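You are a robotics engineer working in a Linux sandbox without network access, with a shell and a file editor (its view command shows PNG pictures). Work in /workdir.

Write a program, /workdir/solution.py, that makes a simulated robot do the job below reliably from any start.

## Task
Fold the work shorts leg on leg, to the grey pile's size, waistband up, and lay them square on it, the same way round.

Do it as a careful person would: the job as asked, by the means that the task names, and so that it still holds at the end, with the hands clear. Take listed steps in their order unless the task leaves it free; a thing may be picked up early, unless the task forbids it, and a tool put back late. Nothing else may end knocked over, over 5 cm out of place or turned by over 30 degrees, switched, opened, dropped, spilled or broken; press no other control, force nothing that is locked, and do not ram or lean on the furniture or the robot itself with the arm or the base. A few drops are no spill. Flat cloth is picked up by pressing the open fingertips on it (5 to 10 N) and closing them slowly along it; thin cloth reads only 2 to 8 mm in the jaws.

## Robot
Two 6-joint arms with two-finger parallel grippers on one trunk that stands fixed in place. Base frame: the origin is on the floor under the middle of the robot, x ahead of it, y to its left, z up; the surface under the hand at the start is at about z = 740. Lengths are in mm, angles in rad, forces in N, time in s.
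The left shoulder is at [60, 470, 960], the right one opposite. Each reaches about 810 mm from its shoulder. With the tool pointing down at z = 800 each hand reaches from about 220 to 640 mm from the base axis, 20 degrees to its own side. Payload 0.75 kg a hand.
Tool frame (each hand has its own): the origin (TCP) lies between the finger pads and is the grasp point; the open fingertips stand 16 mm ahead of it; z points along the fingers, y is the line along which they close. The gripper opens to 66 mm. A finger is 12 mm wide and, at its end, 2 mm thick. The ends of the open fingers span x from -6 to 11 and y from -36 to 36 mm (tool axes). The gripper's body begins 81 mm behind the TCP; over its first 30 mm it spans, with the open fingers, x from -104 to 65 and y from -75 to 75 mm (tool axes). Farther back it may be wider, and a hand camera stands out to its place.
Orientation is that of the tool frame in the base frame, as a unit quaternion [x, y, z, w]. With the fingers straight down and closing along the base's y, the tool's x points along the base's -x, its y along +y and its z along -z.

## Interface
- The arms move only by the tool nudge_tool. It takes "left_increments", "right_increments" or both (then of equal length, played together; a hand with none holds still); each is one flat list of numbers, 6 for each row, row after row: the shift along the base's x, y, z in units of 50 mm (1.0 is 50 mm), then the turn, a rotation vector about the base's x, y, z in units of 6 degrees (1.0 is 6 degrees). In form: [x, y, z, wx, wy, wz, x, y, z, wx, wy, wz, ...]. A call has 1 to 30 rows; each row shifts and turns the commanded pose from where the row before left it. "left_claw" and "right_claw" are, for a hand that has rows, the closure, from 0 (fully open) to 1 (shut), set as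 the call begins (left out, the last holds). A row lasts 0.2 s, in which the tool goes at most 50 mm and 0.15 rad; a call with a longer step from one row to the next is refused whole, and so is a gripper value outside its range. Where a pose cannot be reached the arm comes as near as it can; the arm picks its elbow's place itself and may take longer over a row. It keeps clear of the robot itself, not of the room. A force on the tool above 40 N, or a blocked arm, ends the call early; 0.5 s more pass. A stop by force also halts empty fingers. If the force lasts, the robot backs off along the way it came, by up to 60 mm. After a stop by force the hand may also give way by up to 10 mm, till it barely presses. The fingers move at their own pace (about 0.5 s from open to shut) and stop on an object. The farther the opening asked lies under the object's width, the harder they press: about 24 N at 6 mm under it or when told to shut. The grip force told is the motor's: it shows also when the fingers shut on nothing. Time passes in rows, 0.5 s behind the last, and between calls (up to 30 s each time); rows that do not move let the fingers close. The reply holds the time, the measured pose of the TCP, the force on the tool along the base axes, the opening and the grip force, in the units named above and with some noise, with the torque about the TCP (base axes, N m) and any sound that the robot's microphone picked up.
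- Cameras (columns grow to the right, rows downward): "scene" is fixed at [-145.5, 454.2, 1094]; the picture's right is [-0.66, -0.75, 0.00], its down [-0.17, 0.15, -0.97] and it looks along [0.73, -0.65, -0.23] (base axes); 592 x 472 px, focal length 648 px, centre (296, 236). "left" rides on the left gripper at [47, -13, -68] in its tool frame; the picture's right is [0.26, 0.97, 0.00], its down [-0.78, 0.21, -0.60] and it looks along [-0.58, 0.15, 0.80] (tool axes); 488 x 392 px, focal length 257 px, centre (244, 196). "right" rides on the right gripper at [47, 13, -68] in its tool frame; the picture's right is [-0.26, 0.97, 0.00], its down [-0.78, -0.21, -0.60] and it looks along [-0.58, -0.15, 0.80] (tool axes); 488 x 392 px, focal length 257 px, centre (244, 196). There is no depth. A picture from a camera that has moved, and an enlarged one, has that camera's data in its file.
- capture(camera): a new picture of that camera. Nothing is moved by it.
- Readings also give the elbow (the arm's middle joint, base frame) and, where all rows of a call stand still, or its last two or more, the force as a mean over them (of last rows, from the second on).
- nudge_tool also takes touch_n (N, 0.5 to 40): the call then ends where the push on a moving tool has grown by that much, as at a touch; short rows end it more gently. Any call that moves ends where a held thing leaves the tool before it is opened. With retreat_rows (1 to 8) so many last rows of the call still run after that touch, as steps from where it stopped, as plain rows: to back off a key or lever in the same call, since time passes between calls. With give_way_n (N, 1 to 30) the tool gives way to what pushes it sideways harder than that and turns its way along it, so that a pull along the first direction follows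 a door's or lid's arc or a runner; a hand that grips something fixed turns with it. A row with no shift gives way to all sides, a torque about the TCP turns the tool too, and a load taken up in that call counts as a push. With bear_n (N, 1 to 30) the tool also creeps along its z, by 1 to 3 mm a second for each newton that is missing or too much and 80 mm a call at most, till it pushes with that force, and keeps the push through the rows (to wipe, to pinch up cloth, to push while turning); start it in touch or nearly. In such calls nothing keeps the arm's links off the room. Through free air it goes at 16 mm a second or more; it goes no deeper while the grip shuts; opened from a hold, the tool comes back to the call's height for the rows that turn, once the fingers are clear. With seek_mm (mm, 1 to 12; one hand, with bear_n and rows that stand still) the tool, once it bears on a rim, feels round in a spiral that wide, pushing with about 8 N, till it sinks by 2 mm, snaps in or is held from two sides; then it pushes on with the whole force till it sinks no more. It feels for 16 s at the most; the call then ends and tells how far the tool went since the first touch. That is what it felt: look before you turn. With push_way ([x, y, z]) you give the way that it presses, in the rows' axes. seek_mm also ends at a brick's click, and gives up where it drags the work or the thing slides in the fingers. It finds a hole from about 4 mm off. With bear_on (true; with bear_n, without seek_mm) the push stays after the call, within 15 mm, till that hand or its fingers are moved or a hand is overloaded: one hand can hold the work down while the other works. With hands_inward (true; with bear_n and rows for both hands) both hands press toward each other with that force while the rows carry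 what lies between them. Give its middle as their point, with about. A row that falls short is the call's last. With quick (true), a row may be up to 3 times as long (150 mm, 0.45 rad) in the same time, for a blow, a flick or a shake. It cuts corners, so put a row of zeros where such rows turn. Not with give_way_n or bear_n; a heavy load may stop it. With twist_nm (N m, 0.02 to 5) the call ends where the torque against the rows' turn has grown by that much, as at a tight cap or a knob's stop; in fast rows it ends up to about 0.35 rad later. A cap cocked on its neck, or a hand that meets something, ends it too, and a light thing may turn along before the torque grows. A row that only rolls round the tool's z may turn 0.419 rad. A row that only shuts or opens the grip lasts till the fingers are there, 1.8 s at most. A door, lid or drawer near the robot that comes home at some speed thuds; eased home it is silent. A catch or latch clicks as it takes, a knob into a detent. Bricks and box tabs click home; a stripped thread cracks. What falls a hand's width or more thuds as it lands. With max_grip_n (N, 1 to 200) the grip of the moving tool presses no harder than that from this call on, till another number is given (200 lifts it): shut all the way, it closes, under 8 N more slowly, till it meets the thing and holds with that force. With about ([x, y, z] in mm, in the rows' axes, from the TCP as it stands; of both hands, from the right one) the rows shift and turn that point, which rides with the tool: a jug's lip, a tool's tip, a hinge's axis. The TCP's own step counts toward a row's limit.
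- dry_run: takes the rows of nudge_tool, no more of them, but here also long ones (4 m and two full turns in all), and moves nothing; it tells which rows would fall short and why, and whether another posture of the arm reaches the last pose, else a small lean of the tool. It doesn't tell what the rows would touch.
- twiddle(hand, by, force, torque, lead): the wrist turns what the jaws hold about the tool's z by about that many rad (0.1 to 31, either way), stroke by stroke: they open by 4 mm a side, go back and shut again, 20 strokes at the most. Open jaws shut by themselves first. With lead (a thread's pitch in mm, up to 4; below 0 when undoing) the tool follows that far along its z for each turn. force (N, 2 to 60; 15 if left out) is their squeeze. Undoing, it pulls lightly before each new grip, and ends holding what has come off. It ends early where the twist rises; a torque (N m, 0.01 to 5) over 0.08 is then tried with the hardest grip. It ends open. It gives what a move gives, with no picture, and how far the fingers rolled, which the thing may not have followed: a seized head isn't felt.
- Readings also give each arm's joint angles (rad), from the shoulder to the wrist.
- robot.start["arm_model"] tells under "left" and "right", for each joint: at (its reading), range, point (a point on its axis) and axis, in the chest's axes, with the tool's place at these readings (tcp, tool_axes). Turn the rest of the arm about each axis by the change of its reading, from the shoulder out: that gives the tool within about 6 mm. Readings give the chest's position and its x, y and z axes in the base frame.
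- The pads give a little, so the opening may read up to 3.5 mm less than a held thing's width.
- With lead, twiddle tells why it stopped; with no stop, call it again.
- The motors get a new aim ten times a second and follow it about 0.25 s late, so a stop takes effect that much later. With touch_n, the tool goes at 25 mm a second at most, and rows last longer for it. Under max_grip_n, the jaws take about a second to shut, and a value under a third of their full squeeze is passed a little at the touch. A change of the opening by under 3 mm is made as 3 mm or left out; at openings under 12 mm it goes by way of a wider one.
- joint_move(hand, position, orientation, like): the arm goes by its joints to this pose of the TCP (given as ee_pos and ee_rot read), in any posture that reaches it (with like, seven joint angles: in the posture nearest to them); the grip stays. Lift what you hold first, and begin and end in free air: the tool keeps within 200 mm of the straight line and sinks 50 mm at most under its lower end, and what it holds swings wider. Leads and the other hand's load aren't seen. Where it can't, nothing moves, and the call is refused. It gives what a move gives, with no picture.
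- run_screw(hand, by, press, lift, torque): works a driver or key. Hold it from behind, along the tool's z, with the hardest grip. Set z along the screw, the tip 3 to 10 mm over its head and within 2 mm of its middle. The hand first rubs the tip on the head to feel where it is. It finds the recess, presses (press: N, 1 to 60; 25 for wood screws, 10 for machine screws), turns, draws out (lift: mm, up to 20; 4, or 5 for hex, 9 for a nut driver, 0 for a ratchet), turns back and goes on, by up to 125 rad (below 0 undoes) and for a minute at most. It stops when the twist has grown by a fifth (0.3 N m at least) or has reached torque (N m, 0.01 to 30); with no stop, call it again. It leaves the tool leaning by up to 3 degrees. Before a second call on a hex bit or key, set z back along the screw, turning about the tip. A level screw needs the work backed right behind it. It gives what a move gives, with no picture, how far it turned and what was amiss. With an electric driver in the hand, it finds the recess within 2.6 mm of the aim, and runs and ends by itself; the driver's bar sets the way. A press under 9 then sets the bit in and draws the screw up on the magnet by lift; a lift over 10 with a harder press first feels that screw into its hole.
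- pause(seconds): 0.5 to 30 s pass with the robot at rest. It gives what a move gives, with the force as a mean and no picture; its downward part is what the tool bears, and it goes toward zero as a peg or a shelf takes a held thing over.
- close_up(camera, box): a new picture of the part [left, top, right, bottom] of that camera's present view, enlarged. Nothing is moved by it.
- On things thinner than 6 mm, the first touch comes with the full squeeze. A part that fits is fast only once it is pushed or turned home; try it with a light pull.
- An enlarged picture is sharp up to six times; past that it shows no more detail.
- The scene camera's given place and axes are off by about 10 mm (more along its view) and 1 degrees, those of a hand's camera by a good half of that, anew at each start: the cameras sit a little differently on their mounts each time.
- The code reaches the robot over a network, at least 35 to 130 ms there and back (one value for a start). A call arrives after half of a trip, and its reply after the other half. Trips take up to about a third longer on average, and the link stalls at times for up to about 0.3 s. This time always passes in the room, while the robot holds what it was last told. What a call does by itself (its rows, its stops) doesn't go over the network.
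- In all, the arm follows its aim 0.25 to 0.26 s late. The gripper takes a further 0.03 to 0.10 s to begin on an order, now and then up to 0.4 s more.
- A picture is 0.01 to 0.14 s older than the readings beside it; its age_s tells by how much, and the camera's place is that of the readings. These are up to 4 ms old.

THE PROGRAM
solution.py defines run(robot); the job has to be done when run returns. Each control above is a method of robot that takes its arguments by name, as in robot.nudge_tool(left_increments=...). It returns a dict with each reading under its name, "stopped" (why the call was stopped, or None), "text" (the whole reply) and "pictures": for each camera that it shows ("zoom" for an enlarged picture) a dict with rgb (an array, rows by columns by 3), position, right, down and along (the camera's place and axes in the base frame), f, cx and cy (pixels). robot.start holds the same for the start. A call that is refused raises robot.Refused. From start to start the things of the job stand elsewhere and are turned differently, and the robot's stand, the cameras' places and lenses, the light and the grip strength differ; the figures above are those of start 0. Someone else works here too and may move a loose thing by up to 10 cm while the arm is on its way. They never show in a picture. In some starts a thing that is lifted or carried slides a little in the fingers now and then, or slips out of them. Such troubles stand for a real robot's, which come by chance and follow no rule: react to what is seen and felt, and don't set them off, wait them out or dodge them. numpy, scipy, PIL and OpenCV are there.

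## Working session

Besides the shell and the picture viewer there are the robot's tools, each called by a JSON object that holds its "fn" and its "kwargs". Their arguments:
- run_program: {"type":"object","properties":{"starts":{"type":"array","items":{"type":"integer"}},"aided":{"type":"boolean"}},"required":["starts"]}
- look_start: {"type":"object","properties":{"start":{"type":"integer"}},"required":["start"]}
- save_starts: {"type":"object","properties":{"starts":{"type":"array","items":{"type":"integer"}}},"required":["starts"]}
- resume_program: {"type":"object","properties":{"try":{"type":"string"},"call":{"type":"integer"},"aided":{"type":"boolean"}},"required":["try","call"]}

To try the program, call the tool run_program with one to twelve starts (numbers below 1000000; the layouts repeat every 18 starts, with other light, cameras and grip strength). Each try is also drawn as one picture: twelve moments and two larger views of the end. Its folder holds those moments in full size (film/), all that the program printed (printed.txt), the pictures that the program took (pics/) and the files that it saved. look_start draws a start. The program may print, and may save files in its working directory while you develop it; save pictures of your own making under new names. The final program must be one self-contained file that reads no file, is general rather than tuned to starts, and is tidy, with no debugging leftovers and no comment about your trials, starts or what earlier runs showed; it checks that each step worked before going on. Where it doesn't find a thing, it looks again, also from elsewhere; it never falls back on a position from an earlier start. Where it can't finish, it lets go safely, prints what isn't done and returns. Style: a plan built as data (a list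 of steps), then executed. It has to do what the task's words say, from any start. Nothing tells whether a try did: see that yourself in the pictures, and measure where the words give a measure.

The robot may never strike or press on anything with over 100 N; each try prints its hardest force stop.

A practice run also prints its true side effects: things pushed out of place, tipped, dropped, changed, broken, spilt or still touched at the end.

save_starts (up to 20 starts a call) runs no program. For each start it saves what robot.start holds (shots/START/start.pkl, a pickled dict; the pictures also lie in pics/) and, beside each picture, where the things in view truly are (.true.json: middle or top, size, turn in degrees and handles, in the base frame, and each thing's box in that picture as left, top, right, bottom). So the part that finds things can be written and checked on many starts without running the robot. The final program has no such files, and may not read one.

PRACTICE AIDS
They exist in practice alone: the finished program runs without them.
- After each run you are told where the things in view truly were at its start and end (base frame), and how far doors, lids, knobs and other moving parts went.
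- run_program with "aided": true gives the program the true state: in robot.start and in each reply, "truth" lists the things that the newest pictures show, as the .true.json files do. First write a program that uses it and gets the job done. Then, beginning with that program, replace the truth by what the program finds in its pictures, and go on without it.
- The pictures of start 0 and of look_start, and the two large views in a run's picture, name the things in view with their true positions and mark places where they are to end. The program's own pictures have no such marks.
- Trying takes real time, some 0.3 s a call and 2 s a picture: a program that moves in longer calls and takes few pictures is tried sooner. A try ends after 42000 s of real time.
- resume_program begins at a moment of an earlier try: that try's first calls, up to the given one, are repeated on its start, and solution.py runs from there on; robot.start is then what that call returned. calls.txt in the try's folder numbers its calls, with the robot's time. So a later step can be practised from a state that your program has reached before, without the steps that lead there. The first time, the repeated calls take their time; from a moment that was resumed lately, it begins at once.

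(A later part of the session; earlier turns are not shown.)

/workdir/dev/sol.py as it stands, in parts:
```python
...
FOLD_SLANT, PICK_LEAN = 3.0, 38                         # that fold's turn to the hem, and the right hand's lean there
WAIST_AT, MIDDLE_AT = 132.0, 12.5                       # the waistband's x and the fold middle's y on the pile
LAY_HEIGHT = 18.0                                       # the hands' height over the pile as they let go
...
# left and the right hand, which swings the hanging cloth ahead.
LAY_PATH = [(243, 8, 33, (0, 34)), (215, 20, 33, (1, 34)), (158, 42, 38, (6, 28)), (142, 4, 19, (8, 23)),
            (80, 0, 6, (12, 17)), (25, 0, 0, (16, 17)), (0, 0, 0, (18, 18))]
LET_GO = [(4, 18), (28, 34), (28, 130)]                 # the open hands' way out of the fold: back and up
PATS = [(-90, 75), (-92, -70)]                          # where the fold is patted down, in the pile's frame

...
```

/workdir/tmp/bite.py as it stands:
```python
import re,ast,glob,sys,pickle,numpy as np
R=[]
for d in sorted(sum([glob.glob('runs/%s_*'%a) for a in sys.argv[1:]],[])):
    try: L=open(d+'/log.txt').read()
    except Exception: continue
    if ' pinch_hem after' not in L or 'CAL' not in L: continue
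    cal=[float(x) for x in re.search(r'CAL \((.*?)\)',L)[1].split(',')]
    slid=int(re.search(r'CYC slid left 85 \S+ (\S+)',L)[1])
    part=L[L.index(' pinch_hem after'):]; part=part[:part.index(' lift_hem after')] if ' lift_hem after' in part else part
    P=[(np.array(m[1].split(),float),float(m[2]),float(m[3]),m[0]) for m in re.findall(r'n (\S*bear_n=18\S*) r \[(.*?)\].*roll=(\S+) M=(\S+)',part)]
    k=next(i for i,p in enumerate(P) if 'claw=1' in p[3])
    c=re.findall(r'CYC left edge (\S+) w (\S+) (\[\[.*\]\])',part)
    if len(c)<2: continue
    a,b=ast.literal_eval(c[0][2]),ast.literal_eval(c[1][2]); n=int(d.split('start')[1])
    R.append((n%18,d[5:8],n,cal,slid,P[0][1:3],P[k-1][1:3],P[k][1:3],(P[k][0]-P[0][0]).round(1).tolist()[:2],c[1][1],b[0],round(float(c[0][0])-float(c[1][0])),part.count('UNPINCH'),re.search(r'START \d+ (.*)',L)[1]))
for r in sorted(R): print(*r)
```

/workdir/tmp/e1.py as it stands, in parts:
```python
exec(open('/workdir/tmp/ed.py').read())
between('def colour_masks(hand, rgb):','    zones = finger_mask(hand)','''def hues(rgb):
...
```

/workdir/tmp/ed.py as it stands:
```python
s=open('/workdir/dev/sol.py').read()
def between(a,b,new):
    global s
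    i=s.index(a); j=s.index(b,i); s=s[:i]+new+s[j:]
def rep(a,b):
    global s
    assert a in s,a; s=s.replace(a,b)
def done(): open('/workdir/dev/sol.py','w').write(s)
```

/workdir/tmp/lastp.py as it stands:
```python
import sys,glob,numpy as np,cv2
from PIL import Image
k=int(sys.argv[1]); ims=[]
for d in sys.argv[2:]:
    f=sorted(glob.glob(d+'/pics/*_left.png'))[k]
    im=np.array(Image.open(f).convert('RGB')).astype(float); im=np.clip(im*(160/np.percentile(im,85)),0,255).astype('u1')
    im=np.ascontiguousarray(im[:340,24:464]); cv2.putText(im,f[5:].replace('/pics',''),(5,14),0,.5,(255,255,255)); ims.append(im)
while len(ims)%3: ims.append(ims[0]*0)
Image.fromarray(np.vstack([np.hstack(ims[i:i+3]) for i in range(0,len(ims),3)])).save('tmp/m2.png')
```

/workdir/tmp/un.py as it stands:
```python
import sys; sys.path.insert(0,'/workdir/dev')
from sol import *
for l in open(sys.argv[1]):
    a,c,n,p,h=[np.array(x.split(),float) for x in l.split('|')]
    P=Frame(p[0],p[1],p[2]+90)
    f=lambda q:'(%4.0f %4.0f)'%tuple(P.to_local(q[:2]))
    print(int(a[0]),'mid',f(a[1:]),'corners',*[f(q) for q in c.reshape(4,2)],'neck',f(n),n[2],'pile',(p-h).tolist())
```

```bash
cd /workdir; cp dev/sol.py solution.py; python3 tmp/ctr.py 109; python3 tmp/lastp.py -1 runs/109_*; grep -h "Not done\|Stopped" runs/109_*/printed.txt
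```

```text
262 (-128 -120) (-123  154) (  72 -148) ( 108 -114) ( 137  153) ( 143  -30) 803.0
263 (-124 -119) (-125  153) (  76 -135) ( 105  -96) ( 140  148) ( 141  -41) 806.0
265 (-132 -128) (-119  150) (  38 -156) (  96 -127) ( 139  162) ( 146  -23) 807.0
267 (-136 -124) (-134  151) (  28 -153) (  57 -128) ( 138  138) ( 132  -49) 814.0
268 (-129 -134) (-118  155) (  45 -150) (  51 -127) ( 139  138) ( 135  -56) 808.0
270 (-126 -114) (-130  160) (  44 -158) ( 117 -104) ( 138  175) ( 148  -20) 806.0
272 (-146 -132) (-128  135) (  -1 -169) (  94 -143) ( 127  132) ( 137  -25) 813.0
273 (-126 -128) (-123  150) (  45 -153) (  82 -126) ( 130  147) ( 131  -45) 809.0
274 (-108 -137) (-125  154) (  51 -153) (  96 -116) ( 144  140) ( 149  -20) 808.0
275 (-133 -138) (-121  154) (  25 -166) ( 106 -122) ( 144  149) ( 141  -43) 810.0
276 (-127 -120) (-111  162) (  41 -153) ( 108 -101) ( 141  169) ( 147  -19) 803.0
279 (-132 -129) (-119  160) (  41 -150) (  60 -127) ( 130  148) ( 129  -45) 809.0
    foldR foldL hem0 hem1 neck waist
mu  (-129 -127) (-123  153) (  42 -154) (  90 -119) ( 137  150) ( 140  -35)
sd  (   8    7) (   6    7) (  19    8) (  21   13) (   5   12) (   7   13)
(np.float64(0.9591), 2, np.float64(-2.5), np.float64(1.0))
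(np.float64(0.9567), 2, np.float64(-3.0), np.float64(1.0))
(np.float64(0.9558), 4, np.float64(-3.0), np.float64(1.0))
(np.float64(0.9548), 2, np.float64(-2.0), np.float64(0.5))
(np.float64(0.95435), 2, np.float64(-2.0), np.float64(1.0))
(np.float64(0.95415), 4, np.float64(-2.5), np.float64(1.0))
(np.float64(0.95395), 0, np.float64(-2.0), np.float64(1.0))
(np.float64(0.95345), 2, np.float64(-2.5), np.float64(0.5))
[(np.float64(0.90735), 0, np.float64(0.0), np.float64(0.0))]
(np.float64(0.94595), 2, np.float64(-2.0), np.float64(0.0)) (np.float64(0.91105), -2, np.float64(0.0), np.float64(0.0))
(np.float64(0.91175), 4, np.float64(-2.0), np.float64(-1.0)) (np.float64(0.88435), 0, np.float64(0.0), np.float64(-1.0))
(np.float64(0.8363), 4, np.float64(-2.0), np.float64(-2.0)) (np.float64(0.80585), 0, np.float64(0.0), np.float64(-2.0))
(np.float64(0.7122), 4, np.float64(-1.5), np.float64(-3.0)) (np.float64(0.67335), 0, np.float64(0.0), np.float64(-3.0))
```

View /workdir/tmp/m2.png

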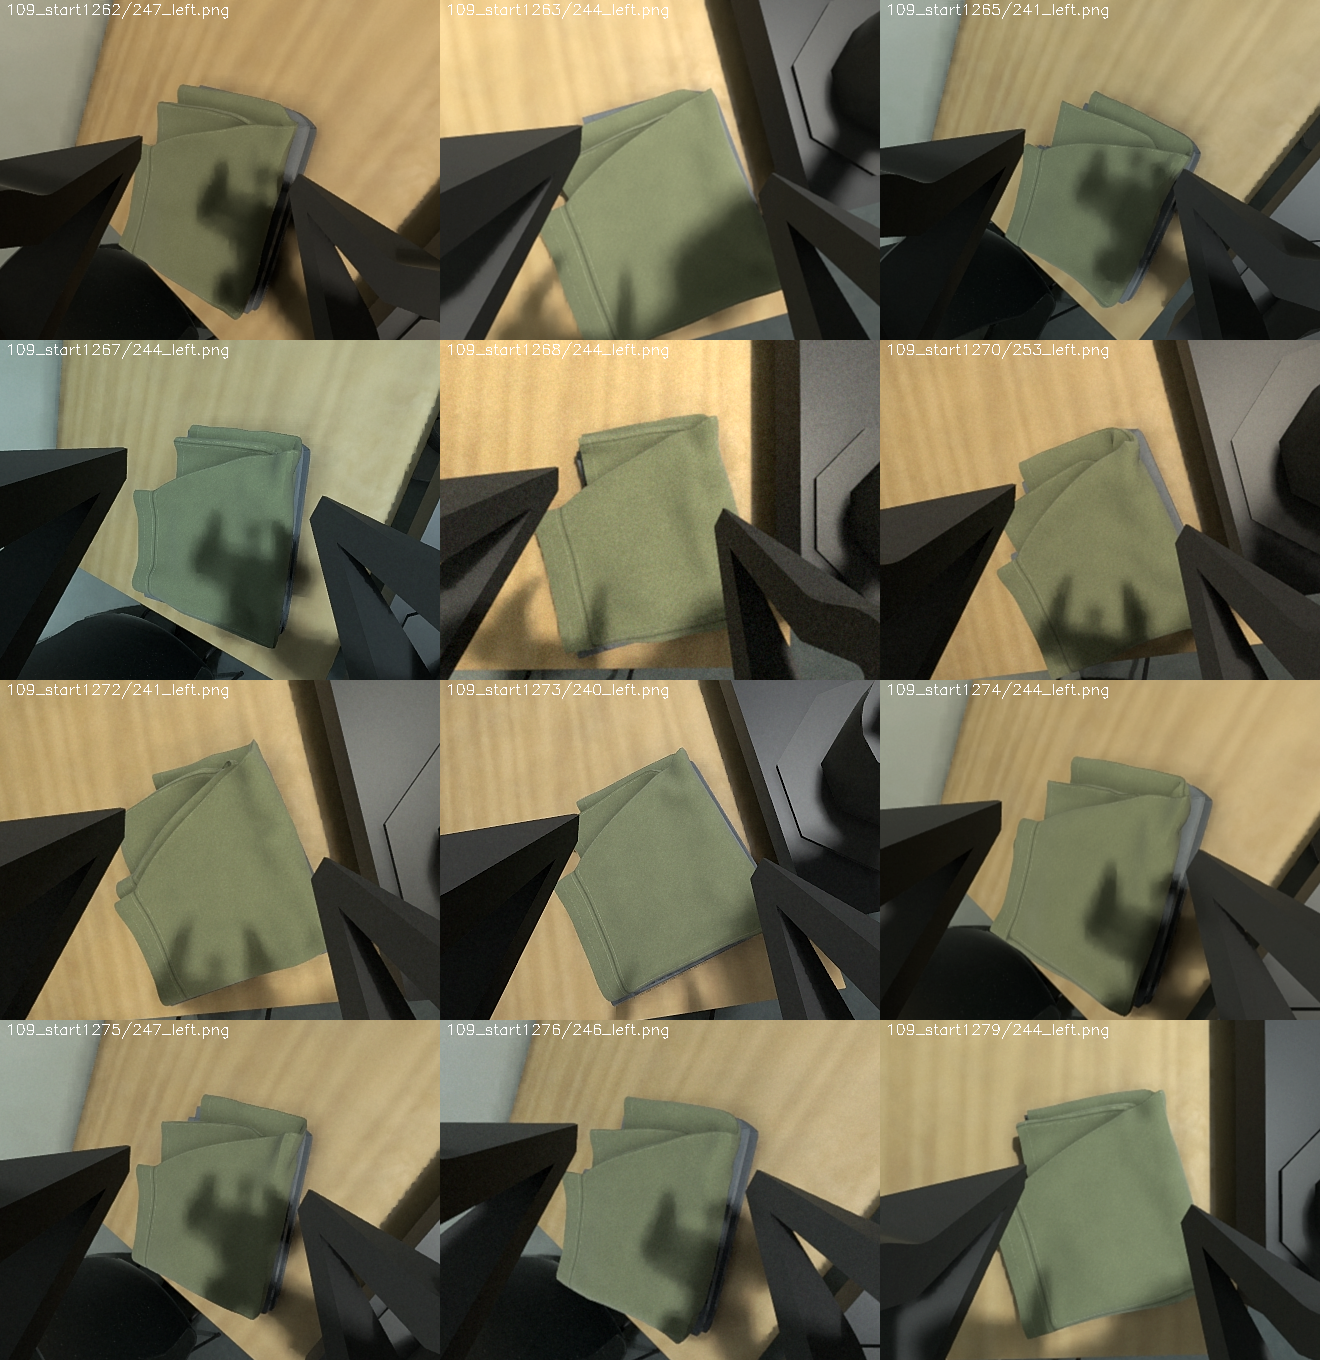

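```bash
cd /workdir && grep -n -i "stop" runs/109_start1270/log.txt | head -5; grep -n -i "stop\|force" runs/109_start1270/calls.txt | cut -c1-260 | head -5; python3 tmp/bite.py 109 2>&1 | tail -15; grep -c "CYC rightstays" runs/109_*/log.txt | tr '\n' ' '
```

```text
114:#94 t=140 n  l [645.2 171.7 905.6] F=[-5.  0.  0.] w=5.0 g=33.2 r [ 458.9 -171.4  964.2] F=[-2. -1. -4.] w=3.6 g=33.4 stopped in row 10 (left hand): the arm was blocked; the commanded pose is now the measured one
180:#140 t=222 n bear_n=2 l [373.4 325.  745. ] F=[ 0. -0. -0.] w=65.8 g=0.0 roll=-0.5 M=0.06 stopped in row 27 (left hand): the force on the tool passed its limit at 40 N (the readings are from after the stop); the commanded pose is now the measured one
1 109 1279 [183.0, -1.0, -0.0] -77 (0.4, -0.55) (-0.5, 0.26) (-0.1, 0.05) [1.4, 5.5] 3.4 [-19, -272] 14 0 None
2 109 1262 [183.0, -2.0, -0.8] -73 (0.5, -0.56) (-0.2, 0.36) (0.4, -0.18) [2.0, 5.6] 3.8 [-17, -266] 15 0 None
3 109 1263 [184.0, 47.0, -0.1] -75 (0.6, -0.58) (-0.1, 0.23) (0.5, -0.19) [1.5, 6.0] 5.7 [-21, -268] 15 0 None
5 109 1265 [234.0, 50.0, -0.7] -77 (0.4, -0.51) (-0.5, 0.14) (0.1, 0.04) [2.4, 4.2] 4.4 [-20, -257] 16 0 None
7 109 1267 [240.0, -52.0, -0.5] -73 (0.3, -0.53) (-0.6, 0.28) (-0.1, 0.02) [2.4, 4.8] 3.7 [-23, -268] 12 0 None
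8 109 1268 [192.0, -3.0, -0.0] -76 (0.4, -0.56) (-0.5, 0.37) (0.0, -0.02) [2.1, 6.1] 3.5 [-26, -273] 16 0 None
10 109 1270 [182.0, 0.0, 0.4] -74 (0.4, -0.54) (-0.4, 0.19) (0.5, 0.01) [1.9, 5.2] 3.6 [-24, -270] 19 0 None
12 109 1272 [185.0, -51.0, -0.4] -74 (0.5, -0.6) (-0.4, 0.43) (-0.1, -0.03) [1.7, 6.0] 3.7 [-23, -270] 17 0 None
13 109 1273 [190.0, -1.0, -1.0] -73 (0.5, -0.61) (-0.1, 0.27) (0.5, -0.09) [1.6, 5.3] 5.8 [-21, -271] 17 0 None
14 109 1274 [239.0, -53.0, -0.5] -73 (0.4, -0.52) (-0.3, 0.29) (0.1, -0.04) [2.6, 5.0] 3.5 [-23, -270] 14 0 None
15 109 1275 [182.0, -0.0, 0.4] -74 (0.3, -0.5) (-0.3, 0.28) (0.4, -0.12) [1.8, 5.9] 5.7 [-23, -265] 11 0 None
16 109 1276 [234.0, -53.0, -0.8] -74 (0.3, -0.48) (-0.2, 0.27) (0.5, -0.14) [1.9, 6.5] 3.2 [-12, -271] 17 0 None
runs/109_start1262/log.txt:1 runs/109_start1263/log.txt:1 runs/109_start1265/log.txt:1 runs/109_start1267/log.txt:1 runs/109_start1268/log.txt:1 runs/109_start1270/log.txt:1 runs/109_start1272/log.txt:1 runs/109_start1273/log.txt:1 runs/109_start1274/log.txt:1 runs/109_start1275/log.txt:1 runs/109_start1276/log.txt:1 runs/109_start1279/log.txt:1 
```

```bash
cd /workdir && sed -n 172,190p runs/109_start1270/log.txt | cut -c1-220; echo; grep -H "passed its limit\|blocked" runs/09[0-9]_*/log.txt runs/10*_*/log.txt runs/07*_*/log.txt 2>/dev/null | sed 's/the readings are.*//' | cut -c1-230 | head -30
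```

```text
   TRUTH  [[434, -412, 750], [426, -401, 741], [787, -93, 742], [790, -97, 759]] neck [699.0, 77.0, 752.0] top 765.0 open 0.49 piles [(382.0, 315.0, 7.0), (378.0, 320.0, 6.0)]
#135 t=211 j  l [354.  503.2 846.2] F=[ 1. -1.  1.] w=65.8 g=0.1 
   SIGHT fetch_pile True 62 1.0 1.0
#137 t=212 n left_claw=0.0 l [355.8 502.3 788.7] F=[ 1. -0.  1.] w=65.8 g=0.1 
#138 t=213 n  l [354.9 502.5 751.5] F=[ 1. -0.  2.] w=65.8 g=0.0 
   settled l want [355.  502.6 752. ] err [-0.1 -0.1 -0.5] [-0.1 -0.2 -0.1]
   lowered True
#139 t=216 n bear_n=2 l [354.3 502.4 744.2] F=[ 1. -0.  1.] w=65.8 g=0.0 roll=0.2 M=-0.09 
#140 t=222 n bear_n=2 l [373.4 325.  745. ] F=[ 0. -0. -0.] w=65.8 g=0.0 roll=-0.5 M=0.06 stopped in row 27 (left hand): the force on the tool passed its limit at 40 N (the readings are from after the stop); the commande
#141 t=224 n bear_n=2 l [375.2 308.3 745.2] F=[-2.  1.  1.] w=65.8 g=0.0 roll=-0.2 M=-0.02 
#142 t=225 n bear_n=2 l [373.6 296.  746.4] F=[-2.  3.  1.] w=65.8 g=0.0 roll=0.3 M=0.07 
#143 t=227 n  l [368.8 305.2 852.2] F=[-0. -0. -2.] w=65.8 g=0.1 
   PUSH (377,320,5.8) (392,138,5.0) [ 8.  6.  5.  3.  1. -0. -2. -4. -5.]
#144 t=229 j  l [ 320.2  199.1 1037.5] F=[ 2. -0. -1.] w=65.8 g=0.1 
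   fit grey 556 (392,135,5.6) 0.66
   LOCATED grey (392,135,5.6) guess (392,138,5.0)
   TRUTH  [[434, -412, 750], [426, -401, 741], [787, -93, 742], [790, -97, 759]] neck [699.0, 77.0, 752.0] top 765.0 open 0.49 piles [(396.0, 129.0, 5.0), (393.0, 135.0, 5.0)]
STEP 9 pinch_fold_line after call 145
#146 t=231 j  l [329.5 468.8 993.8] F=[ 3. -0.  0.] w=65.8 g=0.1 

runs/097_start1017/log.txt:#93 t=134 n  l [669.4 142.5 915.5] F=[-5.  1. -0.] w=4.8 g=32.6 r [ 489.6 -201.9  969.8] F=[-4. -1. -2.] w=3.0 g=32.0 stopped in row 9 (left hand): the arm was blocked; the commanded pose is now the meas
runs/097_start1018/log.txt:#137 t=214 n bear_n=2 l [386.8 357.1 746.2] F=[ 2. -1. -1.] w=65.5 g=0.1 roll=-0.3 M=-0.08 stopped in row 24 (left hand): the force on the tool passed its limit at 40 N (
runs/109_start1270/log.txt:#94 t=140 n  l [645.2 171.7 905.6] F=[-5.  0.  0.] w=5.0 g=33.2 r [ 458.9 -171.4  964.2] F=[-2. -1. -4.] w=3.6 g=33.4 stopped in row 10 (left hand): the arm was blocked; the commanded pose is now the mea
runs/109_start1270/log.txt:#140 t=222 n bear_n=2 l [373.4 325.  745. ] F=[ 0. -0. -0.] w=65.8 g=0.0 roll=-0.5 M=0.06 stopped in row 27 (left hand): the force on the tool passed its limit at 40 N (
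runs/109_start1272/log.txt:#90 t=131 n  l [697.9 110.9 990.8] F=[-3.  0. -1.] w=4.6 g=33.3 r [ 524.6 -211.5 1047.6] F=[1. 1. 0.] w=3.9 g=33.4 stopped in row 1 (left hand): the arm was blocked; the commanded pose is now the measure
runs/072_start247/log.txt:#135 t=208 n bear_n=2 l [343.9 466.2 744.7] F=[-0.  0. -0.] w=65.7 g=0.0 roll=0.0 M=0.11 stopped in row 7 (left hand): the force on the tool passed its limit at 40 N (
runs/072_start247/log.txt:#136 t=211 n bear_n=2 l [370.2 358.1 747.3] F=[ 2. -0. -1.] w=65.7 g=0.0 roll=0.0 M=-0.07 stopped in row 16 (left hand): the force on the tool passed its limit at 40 N (
```

```bash
cd /workdir && cp dev/sol.py dev/sol_109.py && cat > tmp/edit1.py <<'EOF'
exec(open('/workdir/tmp/ed.py').read())
rep("WAIST_AT, MIDDLE_AT = 132.0, 12.5 ","WAIST_AT, MIDDLE_AT = 126.0, 12.5 ")
rep("[(243, 8, 33, (0, 34)), (215, 20, 33, (1, 34)), (158, 42, 38, (6, 28)),",
    "[(243, 8, 37, (0, 34)), (215, 20, 37, (1, 34)), (158, 42, 40, (6, 28)),")
rep("PATS = [(-90, 75), (-92, -70)] ","PATS = [(-96, 75), (-98, -70)] ")
done()
EOF
python3 tmp/edit1.py && cp dev/sol.py solution.py && python3 -c "import solution" && diff dev/sol_109.py solution.py | grep -c '^>'
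```

```text
3
```

{"fn": "run_program", "kwargs": {"starts": [378,379,380,382,384,385,387,388,389,390,393,395]}}

```text
start 378: the program ran to its end; ended at 335 s after 205 calls; force stops 0; side effects: none; picture: runs/110_start378/film.png
truly, at the start (base frame, mm): work shorts middle [423.0, 0.0, 743.0], its own corners (two of the hem, then the upper outer ends) [[185.0, -317.0, 746.0], [185.0, 317.0, 746.0], [665.0, 198.0, 747.0], [664.0, -195.0, 750.0]], the middle of its top edge [665.0, 0.0, 743.0], 100% lying open; scrap tray middle [280.0, -420.0, 756.0], turned -90.0 degrees
truly, at the end (base frame, mm): work shorts middle [392.0, 514.0, 782.0], its own corners (two of the hem, then the upper outer ends) [[492.0, 358.0, 783.0], [526.0, 400.0, 780.0], [549.0, 486.0, 774.0], [549.0, 488.0, 792.0]], the middle of its top edge [503.0, 677.0, 777.0], 31% lying open; folded shorts middle [409.0, 492.0, 764.0], turned -77.0 degrees; scrap tray middle [280.0, -420.0, 756.0], turned -90.0 degrees; folded shorts middle [404.0, 487.0, 748.0], turned -78.0 degrees; worn gear middle [305.0, -560.0, 782.0], turned -90.0 degrees; ratchet cover middle [305.0, -573.0, 780.0], turned -90.0 degrees; worn pawl middle [305.0, -592.0, 778.0], turned -90.0 degrees; new gear middle [500.0, -530.0, 765.0], turned -70.0 degrees

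start 379: the program ran to its end; ended at 329 s after 207 calls; force stops 0; side effects: none; picture: runs/110_start379/film.png
truly, at the start (base frame, mm): work shorts middle [423.0, 0.0, 743.0], its own corners (two of the hem, then the upper outer ends) [[185.0, -317.0, 746.0], [185.0, 317.0, 746.0], [665.0, 198.0, 747.0], [664.0, -195.0, 750.0]], the middle of its top edge [665.0, 0.0, 743.0], 100% lying open; folded shorts middle [393.0, 475.0, 764.0], turned -87.0 degrees; folded shorts middle [387.0, 480.0, 748.0], turned -90.0 degrees; scrap tray middle [280.0, -420.0, 756.0], turned -90.0 degrees
truly, at the end (base frame, mm): work shorts middle [359.0, 486.0, 783.0], its own corners (two of the hem, then the upper outer ends) [[462.0, 336.0, 773.0], [483.0, 354.0, 790.0], [504.0, 450.0, 773.0], [520.0, 460.0, 793.0]], the middle of its top edge [477.0, 642.0, 781.0], 31% lying open; folded shorts middle [394.0, 476.0, 764.0], turned -73.0 degrees; scrap tray middle [280.0, -420.0, 756.0], turned -90.0 degrees; worn gear middle [305.0, -560.0, 782.0], turned -90.0 degrees; ratchet cover middle [305.0, -573.0, 780.0], turned -90.0 degrees; worn pawl middle [305.0, -592.0, 778.0], turned -90.0 degrees; new gear middle [500.0, -530.0, 765.0], turned -70.0 degrees; new pawl middle [469.0, -619.0, 761.0], turned -55.0 degrees

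start 380: the program ran to its end; ended at 329 s after 209 calls; force stops 0; side effects: none; picture: runs/110_start380/film.png
truly, at the start (base frame, mm): work shorts middle [423.0, 0.0, 743.0], its own corners (two of the hem, then the upper outer ends) [[185.0, -317.0, 746.0], [185.0, 317.0, 746.0], [665.0, 198.0, 747.0], [664.0, -195.0, 750.0]], the middle of its top edge [665.0, 0.0, 743.0], 100% lying open; folded shorts middle [434.0, 474.0, 764.0], turned -89.0 degrees; folded shorts middle [427.0, 479.0, 748.0], turned -92.0 degrees; scrap tray middle [280.0, -420.0, 756.0], turned -90.0 degrees
truly, at the end (base frame, mm): work shorts middle [416.0, 494.0, 786.0], its own corners (two of the hem, then the upper outer ends) [[520.0, 346.0, 773.0], [532.0, 361.0, 795.0], [548.0, 450.0, 773.0], [572.0, 451.0, 794.0]], the middle of its top edge [543.0, 634.0, 779.0], 29% lying open; folded shorts middle [438.0, 484.0, 764.0], turned -79.0 degrees; scrap tray middle [280.0, -420.0, 756.0], turned -90.0 degrees; folded shorts middle [432.0, 483.0, 748.0], turned -79.0 degrees; worn gear middle [305.0, -560.0, 782.0], turned -90.0 degrees; ratchet cover middle [305.0, -573.0, 780.0], turned -90.0 degrees; worn pawl middle [305.0, -592.0, 778.0], turned -90.0 degrees; new gear middle [500.0, -530.0, 765.0], turned -70.0 degrees

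start 382: the program ran to its end; ended at 344 s after 207 calls; force stops 0; side effects: none; picture: runs/110_start382/film.png
truly, at the start (base frame, mm): work shorts middle [473.0, 50.0, 743.0], its own corners (two of the hem, then the upper outer ends) [[235.0, -267.0, 746.0], [235.0, 367.0, 746.0], [715.0, 248.0, 747.0], [714.0, -145.0, 750.0]], the middle of its top edge [715.0, 50.0, 743.0], 100% lying open; folded shorts middle [501.0, 531.0, 764.0], turned -90.0 degrees; folded shorts middle [495.0, 536.0, 748.0], turned -92.0 degrees; scrap tray middle [330.0, -370.0, 756.0], turned -90.0 degrees
truly, at the end (base frame, mm): work shorts middle [472.0, 552.0, 784.0], its own corners (two of the hem, then the upper outer ends) [[548.0, 383.0, 771.0], [589.0, 416.0, 785.0], [630.0, 530.0, 773.0], [633.0, 515.0, 790.0]], the middle of its top edge [589.0, 706.0, 784.0], 31% lying open; worn gear middle [355.0, -510.0, 782.0], turned -90.0 degrees; ratchet cover middle [355.0, -523.0, 780.0], turned -90.0 degrees; scrap tray middle [330.0, -370.0, 756.0], turned -90.0 degrees; worn pawl middle [355.0, -542.0, 778.0], turned -90.0 degrees; folded shorts middle [496.0, 540.0, 764.0], turned -79.0 degrees; folded shorts middle [489.0, 539.0, 748.0], turned -78.0 degrees; new gear middle [550.0, -480.0, 765.0], turned -70.0 degrees; new pawl middle [519.0, -569.0, 761.0], turned -55.0 degrees

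start 384: the program ran to its end; ended at 378 s after 228 calls; force stops 0; side effects: none; picture: runs/110_start384/film.png
truly, at the start (base frame, mm): work shorts middle [423.0, 100.0, 743.0], its own corners (two of the hem, then the upper outer ends) [[185.0, -217.0, 746.0], [185.0, 417.0, 746.0], [665.0, 298.0, 747.0], [664.0, -95.0, 750.0]], the middle of its top edge [665.0, 100.0, 743.0], 100% lying open; scrap tray middle [280.0, -320.0, 756.0], turned -90.0 degrees
truly, at the end (base frame, mm): work shorts middle [344.0, 622.0, 784.0], its own corners (two of the hem, then the upper outer ends) [[389.0, 445.0, 773.0], [450.0, 474.0, 778.0], [466.0, 554.0, 773.0], [486.0, 554.0, 788.0]], the middle of its top edge [491.0, 748.0, 780.0], 31% lying open; ratchet cover middle [305.0, -473.0, 780.0], turned -90.0 degrees; worn gear middle [305.0, -460.0, 782.0], turned -90.0 degrees; worn pawl middle [305.0, -492.0, 778.0], turned -90.0 degrees; scrap tray middle [280.0, -320.0, 756.0], turned -90.0 degrees; folded shorts middle [367.0, 606.0, 764.0], turned -89.0 degrees; new gear middle [500.0, -430.0, 765.0], turned -70.0 degrees; new pawl middle [469.0, -519.0, 761.0], turned -55.0 degrees; leaflet middle [713.0, -533.0, 873.0], turned -91.0 degrees

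start 385: the program ran to its end; ended at 346 s after 213 calls; force stops 0; side effects: none; picture: runs/110_start385/film.png
truly, at the start (base frame, mm): work shorts middle [473.0, -50.0, 743.0], its own corners (two of the hem, then the upper outer ends) [[235.0, -367.0, 746.0], [235.0, 267.0, 746.0], [715.0, 148.0, 747.0], [714.0, -245.0, 750.0]], the middle of its top edge [715.0, -50.0, 743.0], 100% lying open; scrap tray middle [330.0, -470.0, 756.0], turned -90.0 degrees; folded shorts middle [415.0, 436.0, 764.0], turned -84.0 degrees; folded shorts middle [408.0, 441.0, 748.0], turned -86.0 degrees
truly, at the end (base frame, mm): work shorts middle [430.0, 453.0, 786.0], its own corners (two of the hem, then the upper outer ends) [[517.0, 295.0, 774.0], [538.0, 321.0, 787.0], [553.0, 392.0, 773.0], [583.0, 403.0, 788.0]], the middle of its top edge [566.0, 583.0, 780.0], 29% lying open; scrap tray middle [330.0, -470.0, 756.0], turned -90.0 degrees; folded shorts middle [448.0, 445.0, 764.0], turned -82.0 degrees; folded shorts middle [439.0, 443.0, 748.0], turned -82.0 degrees; worn gear middle [355.0, -610.0, 782.0], turned -90.0 degrees; ratchet cover middle [355.0, -623.0, 780.0], turned -90.0 degrees; worn pawl middle [355.0, -642.0, 778.0], turned -90.0 degrees; new gear middle [550.0, -580.0, 765.0], turned -70.0 degrees

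start 387: the program ran to its end; ended at 329 s after 205 calls; force stops 0; side effects: none; picture: runs/110_start387/film.png
truly, at the start (base frame, mm): work shorts middle [473.0, -50.0, 743.0], its own corners (two of the hem, then the upper outer ends) [[235.0, -367.0, 746.0], [235.0, 267.0, 746.0], [715.0, 148.0, 747.0], [714.0, -245.0, 750.0]], the middle of its top edge [715.0, -50.0, 743.0], 100% lying open; scrap tray middle [330.0, -470.0, 756.0], turned -90.0 degrees; new gear middle [550.0, -580.0, 765.0], turned -70.0 degrees
truly, at the end (base frame, mm): work shorts middle [358.0, 464.0, 782.0], its own corners (two of the hem, then the upper outer ends) [[449.0, 302.0, 774.0], [486.0, 338.0, 783.0], [515.0, 446.0, 773.0], [517.0, 431.0, 792.0]], the middle of its top edge [479.0, 611.0, 781.0], 32% lying open; folded shorts middle [377.0, 445.0, 764.0], turned -76.0 degrees; folded shorts middle [373.0, 440.0, 748.0], turned -78.0 degrees; scrap tray middle [330.0, -470.0, 756.0], turned -90.0 degrees; worn gear middle [355.0, -610.0, 782.0], turned -90.0 degrees; ratchet cover middle [355.0, -623.0, 780.0], turned -90.0 degrees; worn pawl middle [355.0, -642.0, 778.0], turned -90.0 degrees; new gear middle [550.0, -580.0, 765.0], turned -70.0 degrees

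start 388: the program ran to its end; ended at 335 s after 199 calls; force stops 0; side effects: none; picture: runs/110_start388/film.png
truly, at the start (base frame, mm): work shorts middle [423.0, 0.0, 743.0], its own corners (two of the hem, then the upper outer ends) [[185.0, -317.0, 746.0], [185.0, 317.0, 746.0], [665.0, 198.0, 747.0], [664.0, -195.0, 750.0]], the middle of its top edge [665.0, 0.0, 743.0], 100% lying open; scrap tray middle [280.0, -420.0, 756.0], turned -90.0 degrees; folded shorts middle [370.0, 494.0, 764.0], turned -94.0 degrees; folded shorts middle [364.0, 500.0, 748.0], turned -97.0 degrees; new gear middle [500.0, -530.0, 765.0], turned -70.0 degrees; worn gear middle [305.0, -560.0, 782.0], turned -90.0 degrees
truly, at the end (base frame, mm): work shorts middle [349.0, 504.0, 783.0], its own corners (two of the hem, then the upper outer ends) [[422.0, 343.0, 774.0], [444.0, 362.0, 785.0], [492.0, 450.0, 773.0], [507.0, 444.0, 790.0]], the middle of its top edge [494.0, 637.0, 785.0], 31% lying open; folded shorts middle [371.0, 486.0, 764.0], turned -83.0 degrees; scrap tray middle [280.0, -420.0, 756.0], turned -90.0 degrees; worn gear middle [305.0, -560.0, 782.0], turned -90.0 degrees; ratchet cover middle [305.0, -573.0, 780.0], turned -90.0 degrees; worn pawl middle [305.0, -592.0, 778.0], turned -90.0 degrees; new gear middle [500.0, -530.0, 765.0], turned -70.0 degrees; new pawl middle [469.0, -619.0, 761.0], turned -55.0 degrees

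start 389: the program ran to its end; ended at 346 s after 211 calls; force stops 0; side effects: none; picture: runs/110_start389/film.png
truly, at the start (base frame, mm): work shorts middle [423.0, 0.0, 743.0], its own corners (two of the hem, then the upper outer ends) [[185.0, -317.0, 746.0], [185.0, 317.0, 746.0], [665.0, 198.0, 747.0], [664.0, -195.0, 750.0]], the middle of its top edge [665.0, 0.0, 743.0], 100% lying open; scrap tray middle [280.0, -420.0, 756.0], turned -90.0 degrees; new gear middle [500.0, -530.0, 765.0], turned -70.0 degrees
truly, at the end (base frame, mm): work shorts middle [345.0, 535.0, 782.0], its own corners (two of the hem, then the upper outer ends) [[416.0, 361.0, 775.0], [477.0, 413.0, 778.0], [488.0, 506.0, 773.0], [500.0, 489.0, 780.0]], the middle of its top edge [469.0, 679.0, 796.0], 32% lying open; folded shorts middle [364.0, 514.0, 764.0], turned -80.0 degrees; scrap tray middle [280.0, -420.0, 756.0], turned -90.0 degrees; folded shorts middle [361.0, 509.0, 748.0], turned -80.0 degrees; worn gear middle [305.0, -560.0, 782.0], turned -90.0 degrees; ratchet cover middle [305.0, -573.0, 780.0], turned -90.0 degrees; worn pawl middle [305.0, -592.0, 778.0], turned -90.0 degrees; new gear middle [500.0, -530.0, 765.0], turned -70.0 degrees; new pawl middle [469.0, -619.0, 761.0], turned -55.0 degrees

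start 390: the program ran to its end; ended at 338 s after 199 calls; force stops 1, the hardest at 40 N; side effects: none; picture: runs/110_start390/film.png
truly, at the start (base frame, mm): work shorts middle [423.0, -50.0, 743.0], its own corners (two of the hem, then the upper outer ends) [[185.0, -367.0, 746.0], [185.0, 267.0, 746.0], [665.0, 148.0, 747.0], [664.0, -245.0, 750.0]], the middle of its top edge [665.0, -50.0, 743.0], 100% lying open; scrap tray middle [280.0, -470.0, 756.0], turned -90.0 degrees
truly, at the end (base frame, mm): work shorts middle [346.0, 458.0, 783.0], its own corners (two of the hem, then the upper outer ends) [[429.0, 293.0, 773.0], [451.0, 314.0, 785.0], [487.0, 408.0, 774.0], [503.0, 422.0, 790.0]], the middle of its top edge [475.0, 607.0, 775.0], 31% lying open; folded shorts middle [374.0, 438.0, 764.0], turned -80.0 degrees; folded shorts middle [368.0, 434.0, 748.0], turned -82.0 degrees; scrap tray middle [280.0, -470.0, 756.0], turned -90.0 degrees; worn gear middle [305.0, -610.0, 782.0], turned -90.0 degrees; ratchet cover middle [305.0, -623.0, 780.0], turned -90.0 degrees; worn pawl middle [305.0, -642.0, 778.0], turned -90.0 degrees; new pawl middle [469.0, -669.0, 761.0], turned -55.0 degrees

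start 393: the program ran to its end; ended at 349 s after 207 calls; force stops 0; side effects: none; picture: runs/110_start393/film.png
truly, at the start (base frame, mm): work shorts middle [423.0, 0.0, 743.0], its own corners (two of the hem, then the upper outer ends) [[185.0, -317.0, 746.0], [185.0, 317.0, 746.0], [665.0, 198.0, 747.0], [664.0, -195.0, 750.0]], the middle of its top edge [665.0, 0.0, 743.0], 100% lying open; scrap tray middle [280.0, -420.0, 756.0], turned -90.0 degrees
truly, at the end (base frame, mm): work shorts middle [413.0, 518.0, 783.0], its own corners (two of the hem, then the upper outer ends) [[519.0, 357.0, 779.0], [545.0, 389.0, 782.0], [545.0, 480.0, 773.0], [561.0, 477.0, 789.0]], the middle of its top edge [528.0, 668.0, 787.0], 31% lying open; folded shorts middle [433.0, 495.0, 764.0], turned -80.0 degrees; scrap tray middle [280.0, -420.0, 756.0], turned -90.0 degrees; folded shorts middle [428.0, 494.0, 748.0], turned -80.0 degrees; worn gear middle [305.0, -560.0, 782.0], turned -90.0 degrees; ratchet cover middle [305.0, -573.0, 780.0], turned -90.0 degrees; worn pawl middle [305.0, -592.0, 778.0], turned -90.0 degrees; new gear middle [500.0, -530.0, 765.0], turned -70.0 degrees; new pawl middle [469.0, -619.0, 761.0], turned -55.0 degrees

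start 395: the program ran to its end; ended at 335 s after 216 calls; force stops 0; side effects: none; picture: runs/110_start395/film.png
truly, at the start (base frame, mm): work shorts middle [473.0, 50.0, 743.0], its own corners (two of the hem, then the upper outer ends) [[235.0, -267.0, 746.0], [235.0, 367.0, 746.0], [715.0, 248.0, 747.0], [714.0, -145.0, 750.0]], the middle of its top edge [715.0, 50.0, 743.0], 100% lying open; scrap tray middle [330.0, -370.0, 756.0], turned -90.0 degrees; folded shorts middle [422.0, 536.0, 764.0], turned -89.0 degrees; folded shorts middle [416.0, 541.0, 748.0], turned -91.0 degrees
truly, at the end (base frame, mm): work shorts middle [403.0, 556.0, 785.0], its own corners (two of the hem, then the upper outer ends) [[493.0, 393.0, 775.0], [521.0, 416.0, 788.0], [529.0, 525.0, 773.0], [563.0, 533.0, 785.0]], the middle of its top edge [516.0, 718.0, 774.0], 31% lying open; worn gear middle [355.0, -510.0, 782.0], turned -90.0 degrees; ratchet cover middle [355.0, -523.0, 780.0], turned -90.0 degrees; scrap tray middle [330.0, -370.0, 756.0], turned -90.0 degrees; worn pawl middle [355.0, -542.0, 778.0], turned -90.0 degrees; folded shorts middle [436.0, 544.0, 764.0], turned -76.0 degrees; folded shorts middle [431.0, 542.0, 748.0], turned -76.0 degrees; new gear middle [550.0, -480.0, 765.0], turned -70.0 degrees; new pawl middle [519.0, -569.0, 761.0], turned -55.0 degrees
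```

```bash
cd /workdir && cp dev/sol.py dev/sol_110.py && cat > tmp/un110.txt <<'EOF'
378 392 514 782 | 492 358 526 400 549 486 549 488 | 503 677 777 | 409 492 -77 | 409 492 -77
379 359 486 783 | 462 336 483 354 504 450 520 460 | 477 642 781 | 394 476 -73 | 393 475 -87
380 416 494 786 | 520 346 532 361 548 450 572 451 | 543 634 779 | 438 484 -79 | 434 474 -89
382 472 552 784 | 548 383 589 416 630 530 633 515 | 589 706 784 | 496 540 -79 | 501 531 -90
384 344 622 784 | 389 445 450 474 466 554 486 554 | 491 748 780 | 367 606 -89 | 335 610 -88
385 430 453 786 | 517 295 538 321 553 392 583 403 | 566 583 780 | 448 445 -82 | 415 436 -84
387 358 464 782 | 449 302 486 338 515 446 517 431 | 479 611 781 | 377 445 -76 | 377 445 -76
388 349 504 783 | 422 343 444 362 492 450 507 444 | 494 637 785 | 371 486 -83 | 370 494 -94
389 345 535 782 | 416 361 477 413 488 506 500 489 | 469 679 796 | 364 514 -80 | 364 514 -80
390 346 458 783 | 429 293 451 314 487 408 503 422 | 475 607 775 | 374 438 -80 | 374 437 -93
393 413 518 783 | 519 357 545 389 545 480 561 477 | 528 668 787 | 433 495 -80 | 433 495 -80
395 403 556 785 | 493 393 521 416 529 525 563 533 | 516 718 774 | 436 544 -76 | 422 536 -89
EOF
python3 tmp/un.py tmp/un110.txt; cat runs/110_*/printed.txt; python3 tmp/lastp.py -1 runs/110_*
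```

```text
378 mid ( -12   25) corners (  51 -149) (  93 -116) ( 135  -37) ( 136  -35) neck ( 133  159) 777.0 pile [0.0, 0.0, 0.0]
379 mid ( -31   20) corners (  24 -154) (  49 -143) (  98  -57) ( 116  -52) neck ( 128  134) 781.0 pile [1.0, 1.0, 14.0]
380 mid ( -20   14) corners (  54 -151) (  69 -139) ( 101  -54) ( 125  -58) neck ( 132  127) 779.0 pile [4.0, 10.0, 10.0]
382 mid ( -21   16) corners (  21 -164) (  68 -139) ( 130  -35) ( 130  -51) neck ( 123  145) 784.0 pile [-5.0, 9.0, 11.0]
384 mid ( -23   16) corners (  19 -161) (  81 -133) (  98  -54) ( 118  -54) neck ( 126  140) 780.0 pile [32.0, -4.0, -1.0]
385 mid ( -17   10) corners (  47 -158) (  72 -135) (  97  -67) ( 128  -60) neck ( 136  120) 780.0 pile [33.0, 9.0, 2.0]
387 mid ( -14   23) corners (  35 -156) (  80 -130) ( 134  -32) ( 132  -47) neck ( 139  136) 781.0 pile [0.0, 0.0, 0.0]
388 mid ( -20   21) corners (  33 -148) (  57 -132) ( 116  -50) ( 130  -58) neck ( 140  135) 785.0 pile [1.0, -8.0, 11.0]
389 mid ( -15   24) corners (  25 -160) (  94 -119) ( 121  -29) ( 130  -48) neck ( 132  144) 796.0 pile [0.0, 0.0, 0.0]
390 mid ( -24   25) corners (  29 -152) (  54 -135) ( 106  -49) ( 124  -38) neck ( 129  149) 775.0 pile [0.0, 1.0, 13.0]
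393 mid ( -16   26) corners (  61 -151) (  92 -124) ( 108  -34) ( 123  -40) neck ( 124  154) 787.0 pile [0.0, 0.0, 0.0]
395 mid ( -29   20) corners (  19 -160) (  52 -145) (  86  -41) ( 121  -41) neck ( 120  149) 774.0 pile [14.0, 8.0, 13.0]
```

View /workdir/tmp/m2.png

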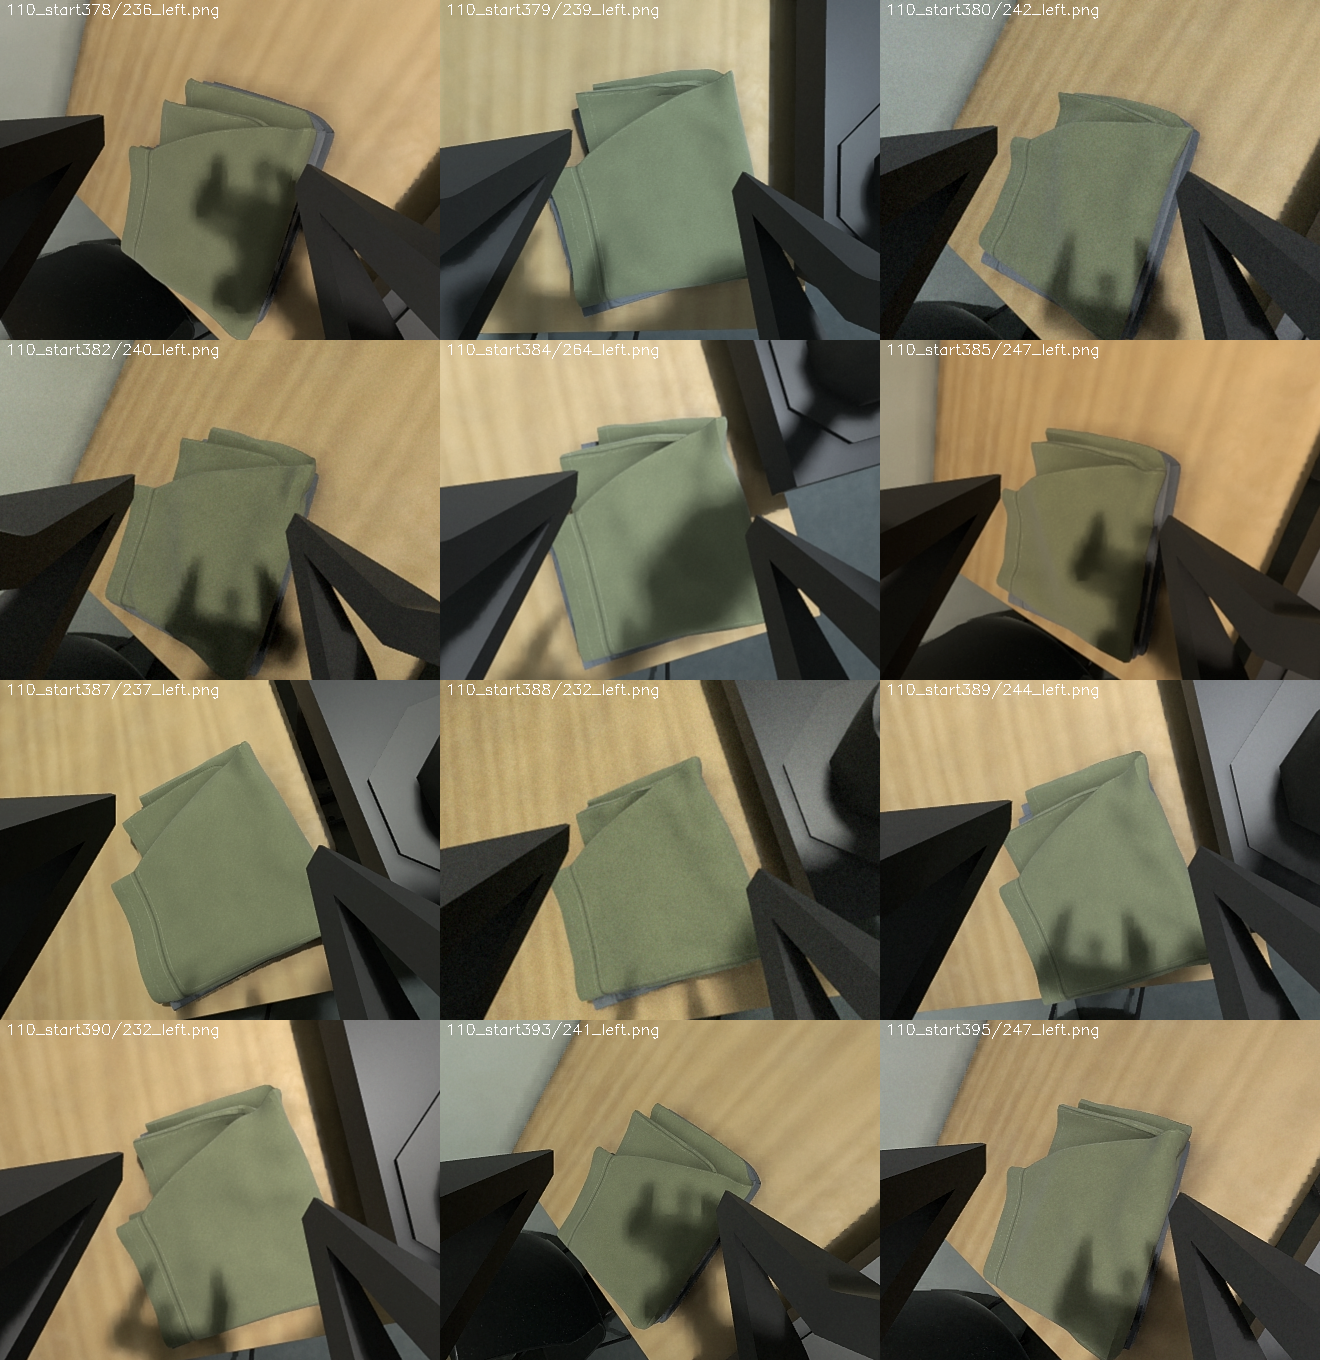

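```bash
cd /workdir && ls runs/110_start385 runs/110_start385/film; ls runs/110_start385/pics | tr '\n' ' ' | cut -c1-1500; echo; cat runs/110_start385/pics/247_left.json; echo; tail -8 runs/110_start385/calls.txt | cut -c1-250; grep -n "INPILE" -B8 dev/hooks.py | head -40
```

```text
runs/110_start385:
calls.txt
film
film.png
pics
printed.txt
solution.py

runs/110_start385/film:
00_0s.png
01_19s.png
02_44s.png
03_62s.png
04_86s.png
05_101s.png
06_131s.png
07_156s.png
08_199s.png
09_239s.png
10_299s.png
11_346s.png
000_left.json 000_left.png 000_right.json 000_right.png 000_scene.json 000_scene.png 003_right.json 003_right.png 006_right.json 006_right.png 008_right.json 008_right.png 010_right.json 010_right.png 013_right.json 013_right.png 016_left.json 016_left.png 019_left.json 019_left.png 021_left.json 021_left.png 024_left.json 024_left.png 026_left.json 026_left.png 029_left.json 029_left.png 031_left.json 031_left.png 033_left.json 033_left.png 043_left.json 043_left.png 072_left.json 072_left.png 074_left.json 074_left.png 077_left.json 077_left.png 082_left.json 082_left.png 120_right.json 120_right.png 122_right.json 122_right.png 125_right.json 125_right.png 138_right.json 138_right.png 140_right.json 140_right.png 143_left.json 143_left.png 145_left.json 145_left.png 148_left.json 148_left.png 157_left.json 157_left.png 159_left.json 159_left.png 168_left.json 168_left.png 171_right.json 171_right.png 174_right.json 174_right.png 177_right.json 177_right.png 217_left.json 217_left.png 219_left.json 219_left.png 234_left.json 234_left.png 247_left.json 247_left.png 

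{"position": [243.8, 331.3, 1076.7], "right": [-0.8476, -0.1913, -0.4949], "down": [-0.3112, 0.9347, 0.1717], "along": [0.4297, 0.2996, -0.8518], "f": 257.4, "cx": 244.0, "cy": 196.0, "age_s": 0.039}
206 336.4 s nudge_tool
207 337.8 s nudge_tool
208 339.6 s nudge_tool
209 342.0 s joint_move
210 342.1 s capture
211 343.3 s nudge_tool
212 345.4 s joint_move
213 346.2 s joint_move
25-            log('#%d t=%.0f %s %s'%(s.n,r['time'],name[0],tag),*['%s %s F=%s w=%s g=%s'%(h[0],A.tip(h),np.array(r[h+'_wrist_force']).round(),r[h+'_width'],r[h+'_gripper_force']) for h in hs],*([level(A,h,r) for h in hs] if 'bear_n' in a or CUR.get('lv') else []),r['stopped'] or '',*['SHORT '+l[:200] for l in r['text'].split('\n') if 'out of reach' in l]); A.reply=old
26-        return r
27-    def __getattr__(s,name): return lambda **a:s.call(name,**a)
28-def tell(tag=''):
29-    T=CUR['spy'].truth; t=T.get('work shorts')
30-    if t and tag!='low': log('   TRUTH',tag,np.array(t['own_corners']).astype(int).tolist(),'neck',t['neck'],'top',t['top_z'],'open',t['lies_open'],'piles',[(*T[k]['centre'][:2],T[k]['yaw']+90) for k in('folded shorts','folded shortsL') if k in T])
31-    if t and 'folded shorts' in T and tag in('END','the shorts') and CUR['step'] not in('lay_leg_on_leg',):
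32-        F=Frame(*T['folded shorts']['centre'][:2],T['folded shorts']['yaw']+90); f=lambda p:np.rint(F.to_local(np.array(p))).astype(int).tolist()
33:        log('   INPILE',tag,'corners',f(t['corners']),'own',f(t['own_corners']),'neck',f(t['neck']),'top',t['top_z'])
```

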